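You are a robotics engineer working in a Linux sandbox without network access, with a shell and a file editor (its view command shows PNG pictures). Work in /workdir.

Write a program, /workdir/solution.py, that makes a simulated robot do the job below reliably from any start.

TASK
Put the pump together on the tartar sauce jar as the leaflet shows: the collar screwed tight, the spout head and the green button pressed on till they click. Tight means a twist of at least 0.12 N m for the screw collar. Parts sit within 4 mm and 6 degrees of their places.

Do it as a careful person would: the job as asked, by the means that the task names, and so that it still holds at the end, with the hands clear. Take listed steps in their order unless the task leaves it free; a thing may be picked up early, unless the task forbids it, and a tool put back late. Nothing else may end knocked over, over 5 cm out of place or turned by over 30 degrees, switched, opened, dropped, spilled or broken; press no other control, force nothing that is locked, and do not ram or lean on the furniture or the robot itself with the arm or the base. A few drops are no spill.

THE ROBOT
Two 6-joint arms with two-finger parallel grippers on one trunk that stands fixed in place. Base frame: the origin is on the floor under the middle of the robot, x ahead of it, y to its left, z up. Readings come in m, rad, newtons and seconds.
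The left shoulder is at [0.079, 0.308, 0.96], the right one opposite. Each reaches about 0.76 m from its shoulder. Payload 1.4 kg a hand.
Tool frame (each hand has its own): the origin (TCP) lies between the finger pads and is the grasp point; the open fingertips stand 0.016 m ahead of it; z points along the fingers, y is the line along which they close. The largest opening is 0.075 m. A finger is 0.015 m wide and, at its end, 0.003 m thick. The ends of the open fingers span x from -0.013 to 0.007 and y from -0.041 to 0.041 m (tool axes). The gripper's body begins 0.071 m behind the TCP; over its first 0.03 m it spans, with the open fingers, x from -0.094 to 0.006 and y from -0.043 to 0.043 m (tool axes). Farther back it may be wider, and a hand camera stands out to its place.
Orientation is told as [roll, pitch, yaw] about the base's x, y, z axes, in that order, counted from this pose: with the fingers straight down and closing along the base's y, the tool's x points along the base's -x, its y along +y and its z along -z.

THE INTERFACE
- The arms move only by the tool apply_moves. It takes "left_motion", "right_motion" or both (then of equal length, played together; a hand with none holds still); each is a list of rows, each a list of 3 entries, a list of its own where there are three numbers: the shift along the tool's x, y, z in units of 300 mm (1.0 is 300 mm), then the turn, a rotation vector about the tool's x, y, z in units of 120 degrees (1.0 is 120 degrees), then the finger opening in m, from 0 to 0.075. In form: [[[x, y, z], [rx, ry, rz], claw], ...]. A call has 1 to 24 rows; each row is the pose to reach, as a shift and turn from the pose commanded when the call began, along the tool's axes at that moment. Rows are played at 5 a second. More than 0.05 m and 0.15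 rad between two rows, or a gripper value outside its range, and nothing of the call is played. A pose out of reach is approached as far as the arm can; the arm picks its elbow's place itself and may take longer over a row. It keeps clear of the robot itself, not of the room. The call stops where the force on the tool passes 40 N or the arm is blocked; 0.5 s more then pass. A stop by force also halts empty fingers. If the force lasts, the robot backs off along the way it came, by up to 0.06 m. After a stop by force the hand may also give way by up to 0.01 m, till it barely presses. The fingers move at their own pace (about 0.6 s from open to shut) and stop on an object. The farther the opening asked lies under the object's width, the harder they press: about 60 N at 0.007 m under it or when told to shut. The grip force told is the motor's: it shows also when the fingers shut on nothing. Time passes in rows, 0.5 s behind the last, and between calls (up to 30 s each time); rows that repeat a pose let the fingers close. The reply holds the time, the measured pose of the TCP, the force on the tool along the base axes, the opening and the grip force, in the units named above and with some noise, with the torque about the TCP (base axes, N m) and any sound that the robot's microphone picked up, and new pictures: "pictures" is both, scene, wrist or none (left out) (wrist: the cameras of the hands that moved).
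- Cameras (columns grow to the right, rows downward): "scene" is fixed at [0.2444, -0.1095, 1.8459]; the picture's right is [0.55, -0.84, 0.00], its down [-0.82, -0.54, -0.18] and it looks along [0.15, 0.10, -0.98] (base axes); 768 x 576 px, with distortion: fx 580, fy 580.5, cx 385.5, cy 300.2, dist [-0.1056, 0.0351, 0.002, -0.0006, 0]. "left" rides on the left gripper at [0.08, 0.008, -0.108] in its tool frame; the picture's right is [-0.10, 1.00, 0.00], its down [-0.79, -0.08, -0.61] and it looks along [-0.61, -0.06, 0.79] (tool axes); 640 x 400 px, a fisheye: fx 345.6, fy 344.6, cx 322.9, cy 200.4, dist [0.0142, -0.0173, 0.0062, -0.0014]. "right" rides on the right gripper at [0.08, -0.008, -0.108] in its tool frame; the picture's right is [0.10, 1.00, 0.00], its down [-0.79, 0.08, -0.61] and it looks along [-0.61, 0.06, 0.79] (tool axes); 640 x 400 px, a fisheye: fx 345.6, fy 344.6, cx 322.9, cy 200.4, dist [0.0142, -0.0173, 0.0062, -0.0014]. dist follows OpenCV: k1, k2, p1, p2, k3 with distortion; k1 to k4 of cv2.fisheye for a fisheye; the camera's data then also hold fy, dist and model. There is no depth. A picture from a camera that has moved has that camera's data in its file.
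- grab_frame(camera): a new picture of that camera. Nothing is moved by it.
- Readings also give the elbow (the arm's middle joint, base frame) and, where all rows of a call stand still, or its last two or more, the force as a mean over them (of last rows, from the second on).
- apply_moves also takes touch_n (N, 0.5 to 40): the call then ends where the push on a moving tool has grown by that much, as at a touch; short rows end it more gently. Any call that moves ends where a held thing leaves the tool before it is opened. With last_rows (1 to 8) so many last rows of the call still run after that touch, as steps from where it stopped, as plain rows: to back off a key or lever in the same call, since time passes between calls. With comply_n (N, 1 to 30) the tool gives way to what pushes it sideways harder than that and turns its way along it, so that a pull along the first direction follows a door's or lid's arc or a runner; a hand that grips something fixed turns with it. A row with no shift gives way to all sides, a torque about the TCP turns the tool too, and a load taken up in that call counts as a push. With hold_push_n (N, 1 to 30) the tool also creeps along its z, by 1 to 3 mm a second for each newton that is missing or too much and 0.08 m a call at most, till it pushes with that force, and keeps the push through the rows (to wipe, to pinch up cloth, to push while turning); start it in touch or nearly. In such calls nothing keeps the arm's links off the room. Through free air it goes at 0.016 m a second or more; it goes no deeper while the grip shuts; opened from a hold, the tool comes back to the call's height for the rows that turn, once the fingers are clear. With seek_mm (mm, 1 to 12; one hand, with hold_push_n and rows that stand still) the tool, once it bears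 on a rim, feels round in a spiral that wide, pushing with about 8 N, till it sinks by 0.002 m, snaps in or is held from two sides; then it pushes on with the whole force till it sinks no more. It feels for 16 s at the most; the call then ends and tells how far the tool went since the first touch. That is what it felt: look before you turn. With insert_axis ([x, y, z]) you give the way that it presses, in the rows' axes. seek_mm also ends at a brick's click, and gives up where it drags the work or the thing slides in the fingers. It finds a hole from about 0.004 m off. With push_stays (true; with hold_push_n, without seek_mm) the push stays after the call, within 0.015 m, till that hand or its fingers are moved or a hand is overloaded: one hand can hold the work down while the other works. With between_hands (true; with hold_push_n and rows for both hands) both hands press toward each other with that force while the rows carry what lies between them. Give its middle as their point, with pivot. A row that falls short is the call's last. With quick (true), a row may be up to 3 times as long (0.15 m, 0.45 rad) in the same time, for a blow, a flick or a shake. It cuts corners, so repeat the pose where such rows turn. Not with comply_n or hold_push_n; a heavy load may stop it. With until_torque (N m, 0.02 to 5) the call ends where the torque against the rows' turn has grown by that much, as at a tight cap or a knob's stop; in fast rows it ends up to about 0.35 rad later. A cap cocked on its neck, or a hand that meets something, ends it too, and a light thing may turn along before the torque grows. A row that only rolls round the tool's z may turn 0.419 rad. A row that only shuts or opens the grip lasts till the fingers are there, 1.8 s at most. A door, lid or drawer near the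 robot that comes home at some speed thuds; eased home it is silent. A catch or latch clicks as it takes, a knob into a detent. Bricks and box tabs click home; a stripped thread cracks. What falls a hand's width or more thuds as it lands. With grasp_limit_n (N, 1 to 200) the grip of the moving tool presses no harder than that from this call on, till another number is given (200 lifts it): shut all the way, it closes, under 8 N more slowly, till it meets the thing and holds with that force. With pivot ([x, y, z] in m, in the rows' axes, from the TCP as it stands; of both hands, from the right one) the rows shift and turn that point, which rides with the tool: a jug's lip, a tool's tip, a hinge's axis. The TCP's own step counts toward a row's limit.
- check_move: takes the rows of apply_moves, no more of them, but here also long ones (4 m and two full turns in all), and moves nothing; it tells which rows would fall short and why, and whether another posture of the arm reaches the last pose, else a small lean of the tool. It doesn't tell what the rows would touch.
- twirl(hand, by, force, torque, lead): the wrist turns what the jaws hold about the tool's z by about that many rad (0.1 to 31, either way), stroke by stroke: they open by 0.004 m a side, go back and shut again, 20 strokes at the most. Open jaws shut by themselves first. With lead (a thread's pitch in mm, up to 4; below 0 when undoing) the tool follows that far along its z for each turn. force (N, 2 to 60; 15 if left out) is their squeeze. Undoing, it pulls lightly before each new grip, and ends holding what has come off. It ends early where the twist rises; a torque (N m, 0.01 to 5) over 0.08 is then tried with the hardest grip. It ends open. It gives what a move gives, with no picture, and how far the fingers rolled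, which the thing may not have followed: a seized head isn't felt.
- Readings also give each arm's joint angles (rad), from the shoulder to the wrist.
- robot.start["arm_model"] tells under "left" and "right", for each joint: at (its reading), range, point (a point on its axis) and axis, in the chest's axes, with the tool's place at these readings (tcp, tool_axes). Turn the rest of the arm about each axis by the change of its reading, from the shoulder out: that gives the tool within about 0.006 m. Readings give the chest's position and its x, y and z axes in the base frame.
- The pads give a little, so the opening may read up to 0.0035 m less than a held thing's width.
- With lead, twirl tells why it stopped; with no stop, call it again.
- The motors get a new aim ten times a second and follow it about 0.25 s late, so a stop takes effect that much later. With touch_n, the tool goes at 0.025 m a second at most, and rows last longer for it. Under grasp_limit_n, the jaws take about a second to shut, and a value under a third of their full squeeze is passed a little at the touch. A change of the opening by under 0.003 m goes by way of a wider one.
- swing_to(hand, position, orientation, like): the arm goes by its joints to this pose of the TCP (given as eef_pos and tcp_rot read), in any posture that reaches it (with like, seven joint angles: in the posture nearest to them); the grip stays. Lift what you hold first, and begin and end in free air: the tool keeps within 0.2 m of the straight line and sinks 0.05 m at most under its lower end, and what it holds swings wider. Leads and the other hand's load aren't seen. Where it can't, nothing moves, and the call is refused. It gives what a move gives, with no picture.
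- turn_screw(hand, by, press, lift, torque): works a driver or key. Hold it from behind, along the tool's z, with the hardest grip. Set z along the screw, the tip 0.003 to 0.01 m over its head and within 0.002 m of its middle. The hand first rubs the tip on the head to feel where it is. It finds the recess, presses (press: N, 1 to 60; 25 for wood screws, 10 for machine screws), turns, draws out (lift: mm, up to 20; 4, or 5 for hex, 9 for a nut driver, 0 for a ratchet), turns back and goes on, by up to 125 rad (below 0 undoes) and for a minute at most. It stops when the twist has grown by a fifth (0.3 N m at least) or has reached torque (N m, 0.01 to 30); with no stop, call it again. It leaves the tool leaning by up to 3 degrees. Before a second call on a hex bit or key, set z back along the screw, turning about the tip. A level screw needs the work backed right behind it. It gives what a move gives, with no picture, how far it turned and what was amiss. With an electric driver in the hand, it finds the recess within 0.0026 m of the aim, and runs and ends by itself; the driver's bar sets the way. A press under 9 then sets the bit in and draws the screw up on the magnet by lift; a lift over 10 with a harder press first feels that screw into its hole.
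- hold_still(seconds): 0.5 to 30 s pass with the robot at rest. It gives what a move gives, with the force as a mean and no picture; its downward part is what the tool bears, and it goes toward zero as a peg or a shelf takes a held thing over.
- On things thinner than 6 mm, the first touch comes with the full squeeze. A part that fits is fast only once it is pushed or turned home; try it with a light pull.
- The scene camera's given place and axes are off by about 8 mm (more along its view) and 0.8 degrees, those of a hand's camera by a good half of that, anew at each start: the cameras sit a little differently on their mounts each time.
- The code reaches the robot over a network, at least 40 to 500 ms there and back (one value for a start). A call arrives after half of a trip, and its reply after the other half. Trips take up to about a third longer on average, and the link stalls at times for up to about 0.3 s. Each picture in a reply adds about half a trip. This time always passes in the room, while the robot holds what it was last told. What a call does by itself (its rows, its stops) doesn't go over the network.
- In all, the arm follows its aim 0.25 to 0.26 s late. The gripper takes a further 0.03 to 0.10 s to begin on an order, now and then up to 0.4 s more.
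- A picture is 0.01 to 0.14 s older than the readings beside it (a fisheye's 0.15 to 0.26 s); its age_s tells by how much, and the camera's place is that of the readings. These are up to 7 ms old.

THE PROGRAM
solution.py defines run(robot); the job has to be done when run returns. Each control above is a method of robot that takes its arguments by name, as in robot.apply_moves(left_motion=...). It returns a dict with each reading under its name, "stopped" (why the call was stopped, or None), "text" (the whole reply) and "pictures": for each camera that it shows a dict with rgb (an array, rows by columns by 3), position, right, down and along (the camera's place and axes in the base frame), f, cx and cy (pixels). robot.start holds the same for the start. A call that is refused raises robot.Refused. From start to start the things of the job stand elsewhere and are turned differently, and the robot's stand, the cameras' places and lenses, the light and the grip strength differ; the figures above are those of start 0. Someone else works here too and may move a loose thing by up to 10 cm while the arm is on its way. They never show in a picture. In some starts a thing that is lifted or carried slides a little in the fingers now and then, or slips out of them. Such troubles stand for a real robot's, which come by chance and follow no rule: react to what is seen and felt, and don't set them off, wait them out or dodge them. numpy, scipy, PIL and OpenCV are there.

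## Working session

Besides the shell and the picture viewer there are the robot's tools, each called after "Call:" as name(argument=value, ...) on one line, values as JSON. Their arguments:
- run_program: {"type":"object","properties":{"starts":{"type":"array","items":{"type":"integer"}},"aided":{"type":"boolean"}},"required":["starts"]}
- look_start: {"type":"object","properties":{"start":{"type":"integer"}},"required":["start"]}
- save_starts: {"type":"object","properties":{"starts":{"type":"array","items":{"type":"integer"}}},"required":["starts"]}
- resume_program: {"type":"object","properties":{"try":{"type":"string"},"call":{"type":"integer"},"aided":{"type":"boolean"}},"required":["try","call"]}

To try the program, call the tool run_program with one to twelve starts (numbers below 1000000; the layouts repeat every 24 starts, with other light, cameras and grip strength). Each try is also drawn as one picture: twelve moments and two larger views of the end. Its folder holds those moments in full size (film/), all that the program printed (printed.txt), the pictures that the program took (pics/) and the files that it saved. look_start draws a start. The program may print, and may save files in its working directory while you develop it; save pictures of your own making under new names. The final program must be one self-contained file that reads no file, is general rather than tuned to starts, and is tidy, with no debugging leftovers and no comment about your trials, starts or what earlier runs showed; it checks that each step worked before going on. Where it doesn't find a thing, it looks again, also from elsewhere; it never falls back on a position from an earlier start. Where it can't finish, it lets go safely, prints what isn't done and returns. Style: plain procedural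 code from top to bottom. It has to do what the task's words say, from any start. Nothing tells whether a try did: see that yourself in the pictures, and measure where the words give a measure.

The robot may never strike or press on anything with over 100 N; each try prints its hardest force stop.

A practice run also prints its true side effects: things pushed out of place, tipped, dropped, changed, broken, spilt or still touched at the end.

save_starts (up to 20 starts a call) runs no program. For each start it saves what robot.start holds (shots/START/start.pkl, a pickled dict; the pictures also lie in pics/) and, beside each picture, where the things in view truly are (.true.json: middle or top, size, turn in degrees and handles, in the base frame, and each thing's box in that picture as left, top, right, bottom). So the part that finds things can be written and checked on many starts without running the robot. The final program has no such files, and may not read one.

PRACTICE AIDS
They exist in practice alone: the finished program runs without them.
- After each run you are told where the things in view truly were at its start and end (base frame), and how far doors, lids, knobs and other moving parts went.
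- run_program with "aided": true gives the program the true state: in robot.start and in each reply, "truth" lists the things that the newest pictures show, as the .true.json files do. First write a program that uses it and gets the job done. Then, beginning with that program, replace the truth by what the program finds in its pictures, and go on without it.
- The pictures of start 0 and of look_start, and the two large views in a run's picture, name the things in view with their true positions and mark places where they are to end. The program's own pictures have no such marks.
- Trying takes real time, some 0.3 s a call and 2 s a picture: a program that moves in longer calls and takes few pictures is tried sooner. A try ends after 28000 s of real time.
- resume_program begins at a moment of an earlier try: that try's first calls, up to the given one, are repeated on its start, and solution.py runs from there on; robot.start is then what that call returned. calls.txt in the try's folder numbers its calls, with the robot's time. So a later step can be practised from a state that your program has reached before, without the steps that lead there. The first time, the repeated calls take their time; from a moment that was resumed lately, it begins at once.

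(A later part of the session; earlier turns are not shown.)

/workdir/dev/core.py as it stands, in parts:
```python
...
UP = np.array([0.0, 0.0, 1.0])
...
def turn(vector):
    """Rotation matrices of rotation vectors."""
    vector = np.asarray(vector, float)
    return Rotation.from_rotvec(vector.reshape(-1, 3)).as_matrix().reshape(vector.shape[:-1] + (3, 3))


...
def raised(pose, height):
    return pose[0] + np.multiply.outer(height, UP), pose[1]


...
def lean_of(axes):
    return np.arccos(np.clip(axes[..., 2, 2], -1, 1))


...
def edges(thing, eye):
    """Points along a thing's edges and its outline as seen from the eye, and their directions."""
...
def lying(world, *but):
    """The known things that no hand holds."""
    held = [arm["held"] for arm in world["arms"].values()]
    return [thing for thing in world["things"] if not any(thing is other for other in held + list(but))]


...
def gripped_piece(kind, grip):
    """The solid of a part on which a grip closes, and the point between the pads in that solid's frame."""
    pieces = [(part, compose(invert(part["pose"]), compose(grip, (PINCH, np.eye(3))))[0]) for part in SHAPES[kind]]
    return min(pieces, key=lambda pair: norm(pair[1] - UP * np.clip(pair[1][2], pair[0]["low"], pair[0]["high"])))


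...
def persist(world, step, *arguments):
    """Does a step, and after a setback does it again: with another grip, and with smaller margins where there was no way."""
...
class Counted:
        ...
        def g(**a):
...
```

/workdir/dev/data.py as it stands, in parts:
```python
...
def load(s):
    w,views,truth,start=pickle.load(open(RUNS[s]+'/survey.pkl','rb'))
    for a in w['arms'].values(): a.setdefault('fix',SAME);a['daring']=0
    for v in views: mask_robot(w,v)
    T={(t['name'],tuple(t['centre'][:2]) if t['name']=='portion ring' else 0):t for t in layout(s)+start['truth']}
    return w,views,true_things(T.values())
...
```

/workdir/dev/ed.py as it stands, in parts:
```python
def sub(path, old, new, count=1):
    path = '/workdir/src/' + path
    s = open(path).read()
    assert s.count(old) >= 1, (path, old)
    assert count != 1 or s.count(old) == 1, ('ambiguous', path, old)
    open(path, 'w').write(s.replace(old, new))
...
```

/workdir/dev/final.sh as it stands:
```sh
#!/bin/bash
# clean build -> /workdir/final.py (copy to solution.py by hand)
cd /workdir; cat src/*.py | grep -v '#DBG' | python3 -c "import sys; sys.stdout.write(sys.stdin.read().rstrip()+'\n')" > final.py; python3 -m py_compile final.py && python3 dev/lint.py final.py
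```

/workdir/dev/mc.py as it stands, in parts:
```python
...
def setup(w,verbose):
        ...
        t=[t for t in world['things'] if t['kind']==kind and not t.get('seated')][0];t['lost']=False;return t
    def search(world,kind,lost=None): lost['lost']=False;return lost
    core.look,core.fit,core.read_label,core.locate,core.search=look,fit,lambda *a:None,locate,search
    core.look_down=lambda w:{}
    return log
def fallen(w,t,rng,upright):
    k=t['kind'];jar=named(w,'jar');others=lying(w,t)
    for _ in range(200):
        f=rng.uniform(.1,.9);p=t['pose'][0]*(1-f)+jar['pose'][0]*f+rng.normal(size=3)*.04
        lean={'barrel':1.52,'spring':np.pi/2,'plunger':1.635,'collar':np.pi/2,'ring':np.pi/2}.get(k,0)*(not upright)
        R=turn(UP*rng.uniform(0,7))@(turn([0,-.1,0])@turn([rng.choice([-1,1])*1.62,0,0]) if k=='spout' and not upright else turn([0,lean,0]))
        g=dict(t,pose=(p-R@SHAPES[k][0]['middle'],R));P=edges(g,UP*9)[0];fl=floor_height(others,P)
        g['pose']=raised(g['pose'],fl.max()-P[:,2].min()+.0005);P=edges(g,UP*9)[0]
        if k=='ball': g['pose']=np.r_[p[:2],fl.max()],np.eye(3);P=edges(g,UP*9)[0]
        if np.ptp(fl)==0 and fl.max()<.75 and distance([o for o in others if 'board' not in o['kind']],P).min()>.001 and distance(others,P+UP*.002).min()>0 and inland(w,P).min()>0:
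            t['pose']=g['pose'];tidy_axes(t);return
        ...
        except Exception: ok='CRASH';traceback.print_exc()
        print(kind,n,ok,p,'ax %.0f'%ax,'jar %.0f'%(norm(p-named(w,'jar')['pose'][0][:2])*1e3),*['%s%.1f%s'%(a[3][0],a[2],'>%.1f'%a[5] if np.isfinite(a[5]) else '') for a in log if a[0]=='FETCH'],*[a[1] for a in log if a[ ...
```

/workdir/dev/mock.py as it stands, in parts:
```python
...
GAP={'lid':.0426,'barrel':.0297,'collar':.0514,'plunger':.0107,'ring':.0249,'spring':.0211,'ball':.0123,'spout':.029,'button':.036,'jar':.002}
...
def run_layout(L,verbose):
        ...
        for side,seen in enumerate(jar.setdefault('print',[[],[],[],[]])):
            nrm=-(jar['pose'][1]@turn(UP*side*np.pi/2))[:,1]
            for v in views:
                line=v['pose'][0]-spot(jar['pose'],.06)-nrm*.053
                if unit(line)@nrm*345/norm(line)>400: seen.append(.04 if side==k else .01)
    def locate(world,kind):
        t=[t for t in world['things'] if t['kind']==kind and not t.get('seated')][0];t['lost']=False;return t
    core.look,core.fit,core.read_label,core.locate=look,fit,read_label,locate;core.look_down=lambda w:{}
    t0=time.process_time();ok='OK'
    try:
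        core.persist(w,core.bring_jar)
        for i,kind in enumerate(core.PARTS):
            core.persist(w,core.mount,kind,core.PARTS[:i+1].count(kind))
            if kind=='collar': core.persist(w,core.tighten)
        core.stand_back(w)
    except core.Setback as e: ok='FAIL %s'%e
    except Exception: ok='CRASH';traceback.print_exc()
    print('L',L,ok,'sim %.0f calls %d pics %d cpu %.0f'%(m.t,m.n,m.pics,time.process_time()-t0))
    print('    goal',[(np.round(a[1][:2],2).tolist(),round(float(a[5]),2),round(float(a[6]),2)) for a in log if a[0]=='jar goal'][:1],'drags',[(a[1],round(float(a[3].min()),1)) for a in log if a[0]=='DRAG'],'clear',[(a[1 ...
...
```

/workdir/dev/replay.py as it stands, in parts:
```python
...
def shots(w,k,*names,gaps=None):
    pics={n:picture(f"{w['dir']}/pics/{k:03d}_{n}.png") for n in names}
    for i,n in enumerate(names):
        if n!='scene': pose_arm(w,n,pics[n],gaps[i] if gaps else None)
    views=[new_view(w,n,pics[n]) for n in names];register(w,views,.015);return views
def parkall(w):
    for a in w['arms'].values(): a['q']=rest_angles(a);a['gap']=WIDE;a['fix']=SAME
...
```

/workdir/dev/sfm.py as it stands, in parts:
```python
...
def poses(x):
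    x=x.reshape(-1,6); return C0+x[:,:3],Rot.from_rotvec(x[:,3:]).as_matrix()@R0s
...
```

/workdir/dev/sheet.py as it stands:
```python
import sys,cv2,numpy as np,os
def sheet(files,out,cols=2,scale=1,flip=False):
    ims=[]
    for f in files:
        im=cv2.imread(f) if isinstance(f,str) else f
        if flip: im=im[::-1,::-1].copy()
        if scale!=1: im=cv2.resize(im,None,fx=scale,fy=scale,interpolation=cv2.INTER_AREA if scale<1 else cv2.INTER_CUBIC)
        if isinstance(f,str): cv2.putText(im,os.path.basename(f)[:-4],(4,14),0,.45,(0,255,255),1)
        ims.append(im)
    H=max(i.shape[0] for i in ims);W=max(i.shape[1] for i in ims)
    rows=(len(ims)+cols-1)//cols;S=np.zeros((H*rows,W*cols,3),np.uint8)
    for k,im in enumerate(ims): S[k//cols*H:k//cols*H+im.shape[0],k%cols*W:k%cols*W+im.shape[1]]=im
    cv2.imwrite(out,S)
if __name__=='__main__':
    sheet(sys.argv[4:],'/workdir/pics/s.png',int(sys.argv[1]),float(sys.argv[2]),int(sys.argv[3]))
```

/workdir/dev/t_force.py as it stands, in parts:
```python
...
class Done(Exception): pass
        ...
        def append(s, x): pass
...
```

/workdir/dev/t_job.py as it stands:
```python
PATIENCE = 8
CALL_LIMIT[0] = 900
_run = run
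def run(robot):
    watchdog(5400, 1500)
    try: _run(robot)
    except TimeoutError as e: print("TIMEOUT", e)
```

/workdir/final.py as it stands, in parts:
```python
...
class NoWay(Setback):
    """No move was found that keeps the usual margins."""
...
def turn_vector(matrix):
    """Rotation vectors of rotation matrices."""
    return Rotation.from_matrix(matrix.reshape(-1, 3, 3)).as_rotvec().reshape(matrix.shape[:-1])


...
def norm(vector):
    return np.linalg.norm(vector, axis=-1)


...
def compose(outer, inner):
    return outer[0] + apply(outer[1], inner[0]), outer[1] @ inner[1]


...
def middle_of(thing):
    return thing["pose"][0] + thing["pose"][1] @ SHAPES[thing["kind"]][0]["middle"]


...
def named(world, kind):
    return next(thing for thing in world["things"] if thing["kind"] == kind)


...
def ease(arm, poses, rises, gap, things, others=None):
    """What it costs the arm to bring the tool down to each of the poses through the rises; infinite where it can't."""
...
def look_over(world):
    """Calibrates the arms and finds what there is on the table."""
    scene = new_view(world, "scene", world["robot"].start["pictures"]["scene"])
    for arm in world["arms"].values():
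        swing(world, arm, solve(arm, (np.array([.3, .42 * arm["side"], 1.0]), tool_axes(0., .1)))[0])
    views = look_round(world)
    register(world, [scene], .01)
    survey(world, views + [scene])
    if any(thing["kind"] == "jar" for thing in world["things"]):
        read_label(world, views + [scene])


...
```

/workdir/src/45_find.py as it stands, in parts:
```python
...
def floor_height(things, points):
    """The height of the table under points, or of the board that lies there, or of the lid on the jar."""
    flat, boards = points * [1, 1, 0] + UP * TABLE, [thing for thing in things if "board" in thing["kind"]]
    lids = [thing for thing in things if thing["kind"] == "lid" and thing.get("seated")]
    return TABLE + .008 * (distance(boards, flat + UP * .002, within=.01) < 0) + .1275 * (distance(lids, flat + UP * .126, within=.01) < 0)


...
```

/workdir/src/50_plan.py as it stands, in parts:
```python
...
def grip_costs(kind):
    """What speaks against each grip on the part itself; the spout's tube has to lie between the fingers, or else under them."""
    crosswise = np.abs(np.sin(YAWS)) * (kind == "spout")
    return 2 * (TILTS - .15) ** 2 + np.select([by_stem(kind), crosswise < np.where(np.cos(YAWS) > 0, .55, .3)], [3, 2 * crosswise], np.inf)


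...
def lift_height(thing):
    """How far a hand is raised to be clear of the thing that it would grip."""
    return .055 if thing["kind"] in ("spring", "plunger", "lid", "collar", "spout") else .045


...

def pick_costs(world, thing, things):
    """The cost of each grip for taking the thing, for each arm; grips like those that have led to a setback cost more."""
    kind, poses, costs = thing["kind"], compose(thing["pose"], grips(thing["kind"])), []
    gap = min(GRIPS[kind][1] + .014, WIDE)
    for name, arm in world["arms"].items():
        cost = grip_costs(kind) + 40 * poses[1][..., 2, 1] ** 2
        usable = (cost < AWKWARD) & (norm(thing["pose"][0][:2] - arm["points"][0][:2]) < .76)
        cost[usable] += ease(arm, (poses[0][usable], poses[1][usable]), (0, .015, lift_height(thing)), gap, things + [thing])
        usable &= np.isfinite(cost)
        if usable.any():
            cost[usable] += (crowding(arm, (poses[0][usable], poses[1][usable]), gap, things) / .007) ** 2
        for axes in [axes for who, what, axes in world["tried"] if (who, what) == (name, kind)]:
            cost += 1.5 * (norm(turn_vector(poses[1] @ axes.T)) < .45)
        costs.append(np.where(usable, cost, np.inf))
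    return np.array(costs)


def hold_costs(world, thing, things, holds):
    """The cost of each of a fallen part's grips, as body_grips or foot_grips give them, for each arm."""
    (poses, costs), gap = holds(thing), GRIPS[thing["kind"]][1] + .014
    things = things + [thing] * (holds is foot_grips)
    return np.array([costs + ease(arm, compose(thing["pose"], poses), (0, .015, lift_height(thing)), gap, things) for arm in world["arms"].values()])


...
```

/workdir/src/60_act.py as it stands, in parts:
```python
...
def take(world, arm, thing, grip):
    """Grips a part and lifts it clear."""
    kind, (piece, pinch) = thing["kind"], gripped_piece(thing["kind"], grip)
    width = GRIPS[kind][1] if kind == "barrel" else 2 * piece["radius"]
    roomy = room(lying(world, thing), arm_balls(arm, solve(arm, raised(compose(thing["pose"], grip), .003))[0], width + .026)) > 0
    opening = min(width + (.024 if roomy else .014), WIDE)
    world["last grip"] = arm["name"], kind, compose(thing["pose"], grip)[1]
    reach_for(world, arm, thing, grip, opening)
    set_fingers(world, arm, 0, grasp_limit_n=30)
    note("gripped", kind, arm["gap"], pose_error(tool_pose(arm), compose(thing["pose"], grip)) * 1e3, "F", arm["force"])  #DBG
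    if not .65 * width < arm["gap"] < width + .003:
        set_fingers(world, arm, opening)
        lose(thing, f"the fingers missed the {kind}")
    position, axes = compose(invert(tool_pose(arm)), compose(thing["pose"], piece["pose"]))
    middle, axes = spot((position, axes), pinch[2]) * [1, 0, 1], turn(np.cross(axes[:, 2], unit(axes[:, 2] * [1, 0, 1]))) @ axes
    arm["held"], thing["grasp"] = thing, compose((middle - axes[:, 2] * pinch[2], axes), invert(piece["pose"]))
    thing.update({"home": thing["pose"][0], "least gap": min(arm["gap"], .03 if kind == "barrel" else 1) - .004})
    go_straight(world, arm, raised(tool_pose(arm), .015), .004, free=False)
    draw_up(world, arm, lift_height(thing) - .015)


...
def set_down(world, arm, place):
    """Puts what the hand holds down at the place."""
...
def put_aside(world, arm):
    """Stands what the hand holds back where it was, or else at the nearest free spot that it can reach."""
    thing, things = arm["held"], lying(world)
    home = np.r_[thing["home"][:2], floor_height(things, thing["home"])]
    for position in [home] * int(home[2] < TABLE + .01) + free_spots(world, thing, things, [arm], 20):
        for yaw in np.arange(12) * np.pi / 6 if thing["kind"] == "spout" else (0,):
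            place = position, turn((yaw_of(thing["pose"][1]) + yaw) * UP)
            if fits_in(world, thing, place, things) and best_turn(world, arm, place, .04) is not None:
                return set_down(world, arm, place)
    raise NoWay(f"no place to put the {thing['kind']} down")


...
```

```bash
cd /workdir/dev; python3 - <<'E'
s=open('mc.py').read()
s=s.replace("rng.choice([-1,1])*1.62","rng.choice([-1,1])*(2.73 if '-o' in sys.argv else 1.62)")
s=s.replace("    def search(world,kind,lost=None): lost['lost']=False;return lost\n","""    def search(world,kind,lost=None):
        lost['lost']=False;p,R=lost['pose']
        if kind=='spout' and 1.75<lean_of(R)<2:
            R=turn(UP*np.arctan2(R[1,0],R[0,0]))@turn([0,-.1,0])@turn([np.sign(R[2,1])*1.62,0,0]);lost['pose']=p,R
            P=edges(lost,UP*9)[0];lost['pose']=raised(lost['pose'],floor_height(lying(world,lost),P).max()-P[:,2].min()+.0005)
        return lost
""")
s=s.replace("'T%.1f/%.1f'%a[2:4] for a in log if a[0]=='TURN'][-2:]","'%.1s%.1f/%.1f'%a[2:5] for a in log if a[0]=='TURN'][:8]")
open('mc.py','w').write(s)
E
(timeout 250 python3 mc.py -o spout 0 1 2 3 4 5 6 7 8 9 10 11 > /tmp/o1 2>&1 & timeout 250 python3 mock.py $(seq 0 11) > /tmp/o2 2>&1 & timeout 250 python3 mock.py $(seq 12 23) >/tmp/o3 2>&1; wait); cat /tmp/o1 /tmp/o2 /tmp/o3 | cut -c1-300
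```

```text
spout 0 OK [ 0.43 -0.03] ax -111 jar 90 linf>5.2 l19.2>10.2 linf>7.9 l2.4 f5.2/inf f5.2/5.2 b1.6/10.2 d to be tipped onto its side 13s
spout 1 OK [ 0.38 -0.21] ax -170 jar 243 linf>1.8 linf>11.7 r3.1 f1.3/1.8 f1.3/inf d to be tipped onto its side 6s
spout 2 OK [ 0.35 -0.4 ] ax 164 jar 309 linf>1.7 linf>7.6 r1.4 f1.2/inf f1.2/1.7 d to be tipped onto its side 5s
spout 3 OK [ 0.34 -0.09] ax -94 jar 132 linf>2.5 r21.4>9.0 r19.1>7.1 r1.5 f2.3/2.5 f2.3/inf b0.1/9.0 d to be tipped onto its side 8s
spout 4 OK [ 0.46 -0.24] ax 71 jar 182 linf>1.4 linf>8.6 linf>6.3 r1.2 f1.0/3.0 f1.0/1.4 b0.0/8.6 d to be tipped onto its side 6s
spout 6 OK [ 0.46 -0.29] ax -167 jar 287 linf>2.0 linf>7.2 r1.3 f1.3/inf f1.3/2.0 d to be tipped onto its side 5s
spout 7 OK [ 0.71 -0.21] ax 44 jar 397 linf>3.5 linf>8.7 linf>10.4 r2.7 f2.0/3.5 f2.0/inf b0.1/8.7 d to be tipped onto its side 7s
spout 9 OK [ 0.42 -0.08] ax 117 jar 101 linf>4.4 linf>8.6 r18.1>7.2 r1.4 f1.5/4.4 f1.5/inf b0.2/8.6 d to be tipped onto its side 8s
spout 10 FAIL [ 0.47 -0.12] ax 48 jar 148 linf>2.7 f1.4/3.5 f1.4/2.7  place to put the spout down t to its place as it is held 2s
spout 11 OK [ 0.52 -0.31] ax 136 jar 260 linf>2.1 r20.6>9.0 r19.8>6.8 r1.4 f1.1/2.1 f1.1/inf b0.4/9.0 d to be tipped onto its side 9s
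L 0 OK sim 628 calls 236 pics 78 cpu 14
    goal [([0.41, -0.09], 0.41, 0.53)] drags [('right', 0.1)] clear [('barrel', 6.0)]
     lid:l1.2 barrel:r0.6 ball:r0.8 spring:l2.0 plunger:r1.2 collar:r1.1 ring:r1.8 ring:r1.6 spout:r1.6 button:r1.3
L 1 OK sim 641 calls 244 pics 81 cpu 18
    goal [([0.42, -0.03], 0.45, 0.49)] drags [('right', 0.7), ('right', 0.1), ('right', 0.1)] clear []
     lid:l1.0 barrel:l0.7 ball:r0.8 spring:r1.1 plunger:r1.4 collar:r1.4 ring:r4.4 ring:r1.5 spout:r15.9>2.1 spout:r1.8 button:r1.0
     spare [-4]
L 2 OK sim 603 calls 230 pics 77 cpu 14
    goal [([0.45, 0.08], 0.45, 0.54)] drags [('left', 0.2)] clear []
     lid:l1.1 barrel:l0.7 ball:l0.8 spring:l1.1 plunger:r1.7 collar:l1.5 ring:r1.8 ring:r1.8 spout:r19.2>3.6 spout:l2.0 button:l2.6
L 3 OK sim 691 calls 266 pics 83 cpu 14
    goal [([0.44, 0.05], 0.45, 0.51)] drags [('left', 0.6), ('left', 0.1)] clear [('ring', 0.2), ('button', 0.3), ('spout', 1.1)]
     lid:l1.5 barrel:l0.6 ball:l0.7 spring:l1.0 plunger:r1.7 collar:r1.6 ring:r2.7 ring:l1.4 spout:r2.9 button:l0.9
L 4 OK sim 529 calls 200 pics 73 cpu 9
    goal [([0.42, 0.13], 0.4, 0.56)] drags [] clear []
     lid:l1.4 barrel:l0.3 ball:l0.7 spring:l0.9 plunger:l2.0 collar:r2.6 ring:r2.3 ring:r2.4 spout:r2.9 button:l0.6
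L 5 OK sim 536 calls 203 pics 73 cpu 13
    goal [([0.44, 0.07], 0.45, 0.53)] drags [] clear []
     lid:l1.1 barrel:l0.6 ball:l0.9 spring:l1.7 plunger:r1.9 collar:r15.2 ring:l3.1 ring:r18.0 spout:r2.8 button:r2.1
L 6 OK sim 645 calls 251 pics 85 cpu 14
    goal [([0.4, -0.09], 0.4, 0.52)] drags [('right', 0.6)] clear [('barrel', 0.0), ('ring', 2.5), ('button', 0.3)]
     lid:l1.9 barrel:r0.4 ball:l1.5 spring:r0.9 plunger:r1.1 collar:r1.0 ring:r1.3 ring:r1.2 spout:r2.0 button:r0.6
L 7 OK sim 614 calls 235 pics 77 cpu 12
    goal [([0.41, 0.1], 0.4, 0.53)] drags [('left', 0.6)] clear [('spout', 1.4)]
     lid:l0.9 barrel:l0.6 ball:l1.4 spring:l1.1 plunger:l1.7 collar:r2.0 ring:r2.1 ring:l1.5 spout:r2.5 button:l1.1
L 8 OK sim 623 calls 243 pics 81 cpu 16
    goal [([0.41, -0.02], 0.45, 0.48)] drags [('left', 0.8)] clear [('spring', 0.8), ('lid', 0.9)]
     lid:l1.2 barrel:l1.1 ball:l1.0 spring:r1.1 plunger:r1.3 collar:r14.8 ring:r1.4 ring:r2.0 spout:r2.0 button:r3.3
L 9 OK sim 638 calls 249 pics 81 cpu 16
    goal [([0.45, -0.02], 0.48, 0.5)] drags [('right', 1.3), ('left', 0.2), ('right', 0.2)] clear [('collar', 0.8)]
     lid:l1.5 barrel:l0.8 ball:l0.9 spring:l1.3 plunger:r1.6 collar:r1.2 ring:r1.4 ring:l3.1 spout:r1.4 button:r1.0
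L 10 OK sim 559 calls 209 pics 73 cpu 10
    goal [([0.44, 0.1], 0.43, 0.55)] drags [] clear []
     lid:l1.7 barrel:l0.4 ball:l2.1 spring:l0.9 plunger:l1.9 collar:r2.2 ring:l1.5 ring:l1.2 spout:l3.3 button:r1.7
Traceback (most recent call last):
  File "/workdir/dev/mock.py", line 78, in run_layout
    core.persist(w,core.mount,kind,core.PARTS[:i+1].count(kind))
    ~~~~~~~~~~~~^^^^^^^^^^^^^^^^^^^^^^^^^^^^^^^^^^^^^^^^^^^^^^^^
  File "/workdir/dev/core.py", line 2517, in persist
    recover(world, step is mount and attempt % 2)
    ~~~~~~~^^^^^^^^^^^^^^^^^^^^^^^^^^^^^^^^^^^^^^
  File "/workdir/dev/core.py", line 2502, in recover
    find_again(world, thing)
    ~~~~~~~~~~^^^^^^^^^^^^^^
  File "/workdir/dev/core.py", line 2486, in find_again
    search(world, kind, thing)
    ~~~~~~^^^^^^^^^^^^^^^^^^^^
  File "/workdir/dev/core.py", line 1779, in search
    if not covered and not find(world, [kind], views, least=least, apart_from=checked):
                           ~~~~^^^^^^^^^^^^^^^^^^^^^^^^^^^^^^^^^^^^^^^^^^^^^^^^^^^^^^^
  File "/workdir/dev/core.py", line 1439, in find
    volumes = carve(views, floor, colours, things, LEVELS[1:2] if "board" in kinds[0] else LEVELS)
  File "/workdir/dev/core.py", line 1223, in carve
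    far, away = sight_range(view, things), norm(cells - pose[0])
                ~~~~~~~~~~~^^^^^^^^^^^^^^
  File "/workdir/dev/core.py", line 1208, in sight_range
    far = view["free"] * np.float32(2 if view["name"] == "scene" else .6)
          ~~~~^^^^^^^^
KeyError: 'free'
Setback: the fingers missed the spout.
L 11 CRASH sim 636 calls 249 pics 76 cpu 15
    goal [([0.44, 0.04], 0.46, 0.51)] drags [('left', 0.6), ('left', 0.2)] clear [('ball', 2.2)]
     lid:l1.0 barrel:l0.8 ball:l0.9 spring:l1.2 plunger:r2.0 collar:r2.4 ring:r2.0 ring:l1.6 spout:r16.7>7.6 spout:r16.2>7.2 spout:r16.2>7.2 spout:r16.2
L 12 OK sim 685 calls 261 pics 85 cpu 26
    goal [([0.44, 0.05], 0.45, 0.52)] drags [('left', 0.6), ('left', 0.4), ('left', 0.3)] clear [('ring', 0.2), ('ball', 0.9)]
     lid:l1.0 barrel:l0.5 ball:l0.7 spring:l1.0 plunger:l2.0 collar:r2.0 ring:l1.3 ring:l1.4 spout:r3.6 button:l0.9
L 13 OK sim 686 calls 263 pics 85 cpu 19
    goal [([0.42, 0.04], 0.45, 0.5)] drags [('left', 0.5), ('left', 0.1)] clear [('barrel', 0.0), ('button', 0.4), ('ball', 2.3)]
     lid:l1.0 barrel:l0.5 ball:l0.8 spring:l1.0 plunger:r1.8 collar:l1.3 ring:r1.9 ring:r2.4 spout:r2.0 button:l0.7
L 14 OK sim 539 calls 206 pics 73 cpu 11
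    goal [([0.46, -0.11], 0.44, 0.57)] drags [] clear []
     lid:l1.7 barrel:r1.1 ball:r2.2 spring:r1.4 plunger:r1.2 collar:r1.1 ring:r1.2 ring:r1.2 spout:r2.5 button:r1.6
L 15 OK sim 616 calls 232 pics 77 cpu 17
    goal [([0.4, 0.02], 0.44, 0.46)] drags [('left', 0.1)] clear [('ball', 0.7)]
     lid:l1.2 barrel:l0.6 ball:l0.8 spring:l1.2 plunger:r1.5 collar:r1.5 ring:r1.7 ring:r1.9 spout:l5.8 button:r1.5
L 16 OK sim 622 calls 243 pics 83 cpu 16
    goal [([0.44, -0.06], 0.45, 0.52)] drags [('right', 0.1), ('right', 0.1), ('right', 0.1)] clear []
     lid:l1.2 barrel:l0.9 ball:l1.5 spring:r1.6 plunger:r1.4 collar:r1.3 ring:r1.4 ring:l1.7 spout:linf>2.6 spout:r2.4 button:r1.0
L 17 OK sim 635 calls 249 pics 81 cpu 17
    goal [([0.4, 0.02], 0.44, 0.46)] drags [('left', 0.6)] clear [('button', 0.4), ('ball', 0.7), ('spring', 0.8)]
     lid:l1.2 barrel:l1.2 ball:l0.8 spring:r1.1 plunger:r1.2 collar:r1.2 ring:r4.4 ring:r1.4 spout:r3.2 button:l1.0
L 18 OK sim 630 calls 245 pics 81 cpu 16
    goal [([0.42, 0.02], 0.46, 0.48)] drags [('left', 0.1), ('left', 0.1), ('left', 0.1)] clear []
     lid:l1.1 barrel:l1.0 ball:l0.8 spring:l3.7 plunger:r1.7 collar:l1.7 ring:r2.1 ring:l1.4 spout:r16.3>3.7 spout:r3.3 button:l1.2
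L 19 OK sim 671 calls 262 pics 83 cpu 20
    goal [([0.44, 0.05], 0.45, 0.52)] drags [('left', 0.9), ('left', 0.2), ('left', 0.2)] clear [('ball', 0.7)]
     lid:l0.9 barrel:l0.6 ball:l0.7 spring:l2.1 plunger:r1.5 collar:r1.4 ring:r1.7 ring:l7.2 spout:r16.3>5.1 spout:r2.6 button:r1.2
Traceback (most recent call last):
  File "/workdir/dev/mock.py", line 78, in run_layout
    core.persist(w,core.mount,kind,core.PARTS[:i+1].count(kind))
    ~~~~~~~~~~~~^^^^^^^^^^^^^^^^^^^^^^^^^^^^^^^^^^^^^^^^^^^^^^^^
  File "/workdir/dev/core.py", line 2517, in persist
    recover(world, step is mount and attempt % 2)
    ~~~~~~~^^^^^^^^^^^^^^^^^^^^^^^^^^^^^^^^^^^^^^
  File "/workdir/dev/core.py", line 2502, in recover
    find_again(world, thing)
    ~~~~~~~~~~^^^^^^^^^^^^^^
  File "/workdir/dev/core.py", line 2486, in find_again
    search(world, kind, thing)
    ~~~~~~^^^^^^^^^^^^^^^^^^^^
  File "/workdir/dev/core.py", line 1779, in search
    if not covered and not find(world, [kind], views, least=least, apart_from=checked):
                           ~~~~^^^^^^^^^^^^^^^^^^^^^^^^^^^^^^^^^^^^^^^^^^^^^^^^^^^^^^^
  File "/workdir/dev/core.py", line 1439, in find
    volumes = carve(views, floor, colours, things, LEVELS[1:2] if "board" in kinds[0] else LEVELS)
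  File "/workdir/dev/core.py", line 1223, in carve
    far, away = sight_range(view, things), norm(cells - pose[0])
                ~~~~~~~~~~~^^^^^^^^^^^^^^
  File "/workdir/dev/core.py", line 1208, in sight_range
    far = view["free"] * np.float32(2 if view["name"] == "scene" else .6)
          ~~~~^^^^^^^^
KeyError: 'free'
Setback: the fingers missed the spout.
L 20 CRASH sim 539 calls 198 pics 66 cpu 19
    goal [([0.46, 0.04], 0.48, 0.52)] drags [] clear [('ring', 4.7)]
     lid:l1.1 barrel:l0.8 ball:r1.3 spring:l1.2 plunger:r1.7 collar:l1.6 ring:l2.2 ring:l1.5 spout:r16.2>4.9
L 21 OK sim 667 calls 251 pics 81 cpu 13
    goal [([0.4, -0.01], 0.45, 0.46)] drags [('right', 0.7), ('left', 0.1), ('left', 0.1)] clear [('lid', 0.9)]
     lid:l1.0 barrel:l0.9 ball:r1.8 spring:l1.2 plunger:r1.4 collar:r1.4 ring:l1.5 ring:r2.8 spout:r3.0 button:r0.9
L 22 OK sim 627 calls 234 pics 77 cpu 11
    goal [([0.41, 0.03], 0.44, 0.48)] drags [('right', 0.1)] clear []
     lid:l1.0 barrel:l0.9 ball:l0.7 spring:l1.4 plunger:r1.7 collar:l1.3 ring:r2.1 ring:l1.6 spout:r16.5>3.0 spout:r2.7 button:r1.2
L 23 OK sim 625 calls 244 pics 81 cpu 11
    goal [([0.44, -0.06], 0.45, 0.52)] drags [('right', 0.4), ('right', 0.1), ('right', 0.1)] clear [('barrel', 0.1)]
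     lid:l1.1 barrel:r0.7 ball:l0.9 spring:l1.3 plunger:r1.4 collar:r1.2 ring:r1.4 ring:r15.4 spout:r1.7 button:r0.9
```

```bash
cd /workdir/dev; python3 - <<'E'
s=open('mock.py').read()
s=s.replace("    t0=time.process_time();ok='OK'\n    try:\n        core.persist(w,core.bring_jar)","""    sg=core.__dict__.setdefault('_sight',core.sight);core.sight=lambda w,a,t,l,s=():sg(w,a,t,l)
    tk=core.__dict__.setdefault('_take',core.take)
    def take(world,arm,thing,grip):
        if thing['kind']=='spout': GAP['spout']=2*gripped_piece('spout',grip)[0]['radius']-.001
        tk(world,arm,thing,grip)
    core.take=take
    t0=time.process_time();ok='OK'\n    try:\n        core.persist(w,core.bring_jar)""")
open('mock.py','w').write(s)
E
mkdir -p /tmp/old; cp mock.py data.py lay.py sheet.py /tmp/old; cat ../src_035/*.py dbg.py > /tmp/old/core.py
(timeout 120 python3 mock.py 5 20 8 > /tmp/o2 2>&1 & cd /tmp/old; timeout 120 python3 mock.py 5 20 8 >/tmp/o3 2>&1; wait); cat /tmp/o2 /tmp/o3 | cut -c1-300
```

```text
L 5 OK sim 536 calls 203 pics 73 cpu 13
    goal [([0.44, 0.07], 0.45, 0.53)] drags [] clear []
     lid:l1.1 barrel:l0.6 ball:l0.9 spring:l1.7 plunger:r1.9 collar:r15.2 ring:l3.1 ring:r18.0 spout:r2.8 button:r2.1
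L 20 OK sim 639 calls 237 pics 77 cpu 21
    goal [([0.46, 0.04], 0.48, 0.52)] drags [] clear [('ring', 4.7)]
     lid:l1.1 barrel:l0.8 ball:r1.3 spring:l1.2 plunger:r1.7 collar:l1.6 ring:l2.2 ring:l1.5 spout:r16.2>4.9 spout:l1.6 button:r1.3
L 8 OK sim 609 calls 240 pics 79 cpu 16
    goal [([0.41, -0.02], 0.45, 0.48)] drags [('left', 0.8)] clear [('spring', 0.8), ('lid', 0.9)]
     lid:l1.0 barrel:l0.8 ball:l0.8 spring:r1.1 plunger:r1.3 collar:r14.8 ring:r1.4 ring:r2.0 spout:r2.0 button:r2.8
L 5 OK sim 527 calls 202 pics 73 cpu 11
    goal [([0.44, 0.07], 0.45, 0.53)] drags [] clear []
     lid:l1.1 barrel:l0.6 ball:l0.9 spring:l1.7 plunger:r1.9 collar:r15.2 ring:r2.7 ring:r18.0 spout:r2.8 button:r2.1
L 20 OK sim 637 calls 236 pics 77 cpu 20
    goal [([0.46, 0.04], 0.48, 0.52)] drags [] clear [('ring', 3.1)]
     lid:l1.1 barrel:l0.8 ball:r1.3 spring:l1.2 plunger:r1.7 collar:l1.6 ring:l2.2 ring:l1.5 spout:r16.2>4.8 spout:l1.7 button:r1.3
L 8 OK sim 609 calls 240 pics 79 cpu 16
    goal [([0.41, -0.02], 0.45, 0.48)] drags [('left', 0.8)] clear [('spring', 0.8), ('lid', 0.9)]
     lid:l1.0 barrel:l0.8 ball:l0.8 spring:r1.1 plunger:r1.3 collar:r14.8 ring:r1.4 ring:r2.0 spout:r2.0 button:r2.8
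```

```bash
cd /workdir; grep -n '"home"' src/*.py; cat > /tmp/e.py <<'E'
import sys; sys.path.insert(0,'/workdir/dev')
from ed import *
sub('60_act.py','''{"home": thing["pose"][0], ''','''{"home": thing["pose"], ''')
sub('60_act.py','''    """Stands what the hand holds back where it was, or else at the nearest free spot that it can reach."""''','''    """Stands what the hand holds back where it was, or else at the nearest free spot that it can reach, or lays it back as it lay."""''')
sub('60_act.py','''np.r_[thing["home"][:2], floor_height(things, thing["home"])]''','''np.r_[thing["home"][0][:2], floor_height(things, thing["home"][0])]''')
sub('60_act.py','''    raise NoWay(f"no place to put the {thing['kind']} down")
''','''    if lean_of(thing["home"][1]) < 1:
        raise NoWay(f"no place to put the {thing['kind']} down")
    set_down(world, arm, thing["home"])
''')
sub('50_plan.py','''def pick_costs(world, thing, things):
    """The cost of each grip for taking the thing, for each arm; grips like those that have led to a setback cost more."""
''','''def tried_costs(world, arm, kind, axes):
    """What speaks against grips with these axes of the tool for being like those that have led to a setback."""
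    return sum(1.5 * (norm(turn_vector(axes @ tried.T)) < .45) for who, what, tried in world["tried"] if (who, what) == (arm["name"], kind))


def pick_costs(world, thing, things):
    """The cost of each grip for taking the thing, for each arm."""
''')
sub('50_plan.py','''    for name, arm in world["arms"].items():
        cost = grip_costs(kind) + 40''','''    for arm in world["arms"].values():
        cost = grip_costs(kind) + 40''')
sub('50_plan.py','''        for axes in [axes for who, what, axes in world["tried"] if (who, what) == (name, kind)]:
            cost += 1.5 * (norm(turn_vector(poses[1] @ axes.T)) < .45)
        costs.append(np.where(usable, cost, np.inf))
''','''        costs.append(np.where(usable, cost + tried_costs(world, arm, kind, poses[1]), np.inf))
''')
sub('50_plan.py','''    things = things + [thing] * (holds is foot_grips)
    return np.array([costs + ease(arm, compose(thing["pose"], poses), (0, .015, lift_height(thing)), gap, things) for arm in world["arms"].values()])
''','''    poses, things = compose(thing["pose"], poses), things + [thing] * (holds is foot_grips)
    return np.array([costs + tried_costs(world, arm, thing["kind"], poses[1]) + ease(arm, poses, (0, .015, lift_height(thing)), gap, things)
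                     for arm in world["arms"].values()])
''')
E
python3 /tmp/e.py; dev/build.sh dev/t_job.py; cp final.py solution.py; cd dev; cat > r6.py <<'E'
from replay import *
import time
core.note=lambda *a:a[0]=='CANDIDATE' and print(*a)
w=pickle.load(open('/tmp/fallenB214.pkl','rb'))
L,R,S='left','right','scene'
sets=[[(444,L),(446,L),(450,R),(452,R),(455,S)],[(457,R),(459,R),(461,S)],[(463,L),(465,L),(470,R),(472,R),(474,S)],[(432,L),(435,L),(438,R),(440,R),(442,S)]]
V=[]
for seq in sets:
    V.append([])
    for k,n in seq: parkall(w);V[-1]+=shots(w,k,n,gaps=[.075])
parkall(w)
P=np.array([(.42,.25),(.42,-.25),(.45,0),(.5,.07)])
def views_of(world,target): print('   at',target);return V[norm(P-target[:2]).argmin()]
core.views_of=views_of
for kind in ('ball','spring','plunger','collar','spout','button','barrel','jar'):
    t=named(w,kind);t0=time.time();keep=list(w['things'])
    try: g=core.search(w,kind,t);print(kind,round(g['score'],2),norm(middle_of(g)-middle_of(t))*1e3,'%.0fs'%(time.time()-t0),flush=True)
    except core.Setback as e: print(e)
    w['things']=keep
E
(timeout 100 python3 r6.py > /tmp/o1 2>&1 & timeout 100 python3 mc.py -o spout 10 1 >/tmp/o2 2>&1; timeout 60 python3 mc.py barrel 0 1 2 3 >>/tmp/o2 2>&1; wait); cat /tmp/o1 /tmp/o2 | cut -c1-250
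```

```text
src/60_act.py:121:    thing.update({"home": thing["pose"][0], "least gap": min(arm["gap"], .03 if kind == "barrel" else 1) - .004})
src/60_act.py:159:    home = np.r_[thing["home"][:2], floor_height(things, thing["home"])]
   at [0.29 0.23 0.79]
CANDIDATE ball 0.27268884 0.00057856681456104
ball 0.27 0.583996268796642 0s
   at [0.3  0.06 0.79]
CANDIDATE spring 0.4641131332082279 0.0015657233218233661
spring 0.46 1.6276209284662342 1s
   at [ 0.52 -0.21  0.79]
CANDIDATE plunger 0.4790777447219336 0.00048444477105859674
plunger 0.48 0.4855864101100818 0s
   at [ 0.35 -0.09  0.79]
CANDIDATE collar 0.5645713194994417 0.00011174629238818134
collar 0.56 0.8421773563622926 1s
   at [ 0.45 -0.44  0.79]
CANDIDATE spout 0.48020546415537274 0.0014903127560996646
spout 0.48 0.7836892929293325 1s
   at [ 0.54 -0.39  0.79]
CANDIDATE button 0.5660692483151574 0.00207415152492688
button 0.57 0.5111122423181593 1s
   at [0.56 0.08 0.79]
CANDIDATE barrel 0.42011662054375587 0.06344203323731246
barrel 0.42 1.4515276669434374 6s
   at [0.42 0.01 0.91]
jar 0.43 0.0 1s
spout 10 OK [ 0.47 -0.12] ax 48 jar 148 linf>2.7 linf>3.0 linf>8.8 r17.8>7.6 r1.6 f1.4/3.5 f1.4/2.7 f1.4/3.0 f1.4/4.3 b0.4/8.8 d to be tipped onto its side t to its place as it is held 8s
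spout 1 OK [ 0.38 -0.21] ax -170 jar 243 linf>1.8 linf>11.7 r3.1 f1.3/1.8 f1.3/inf d to be tipped onto its side 6s
barrel 0 OK [0.41 0.29] ax 170 jar 232 linf>2.0 l1.7 b0.3/2.0 2s
barrel 1 OK [0.42 0.12] ax 7 jar 90 l19.0>7.9 l0.5 3s
barrel 2 OK [ 0.38 -0.  ] ax 170 jar 132 r24.4>9.0 r0.6 3s
barrel 3 OK [0.45 0.27] ax 177 jar 256 l5.3 1s
```

```bash
cd /workdir; dev/final.sh | grep -v shadows; cp final.py solution.py; grep -n "DBG\|note(" solution.py | head; wc solution.py
```

```text
unused top: []
foot_grips unused ['thing']
2502 lines; longest 189
  2501  17662 138647 solution.py
```

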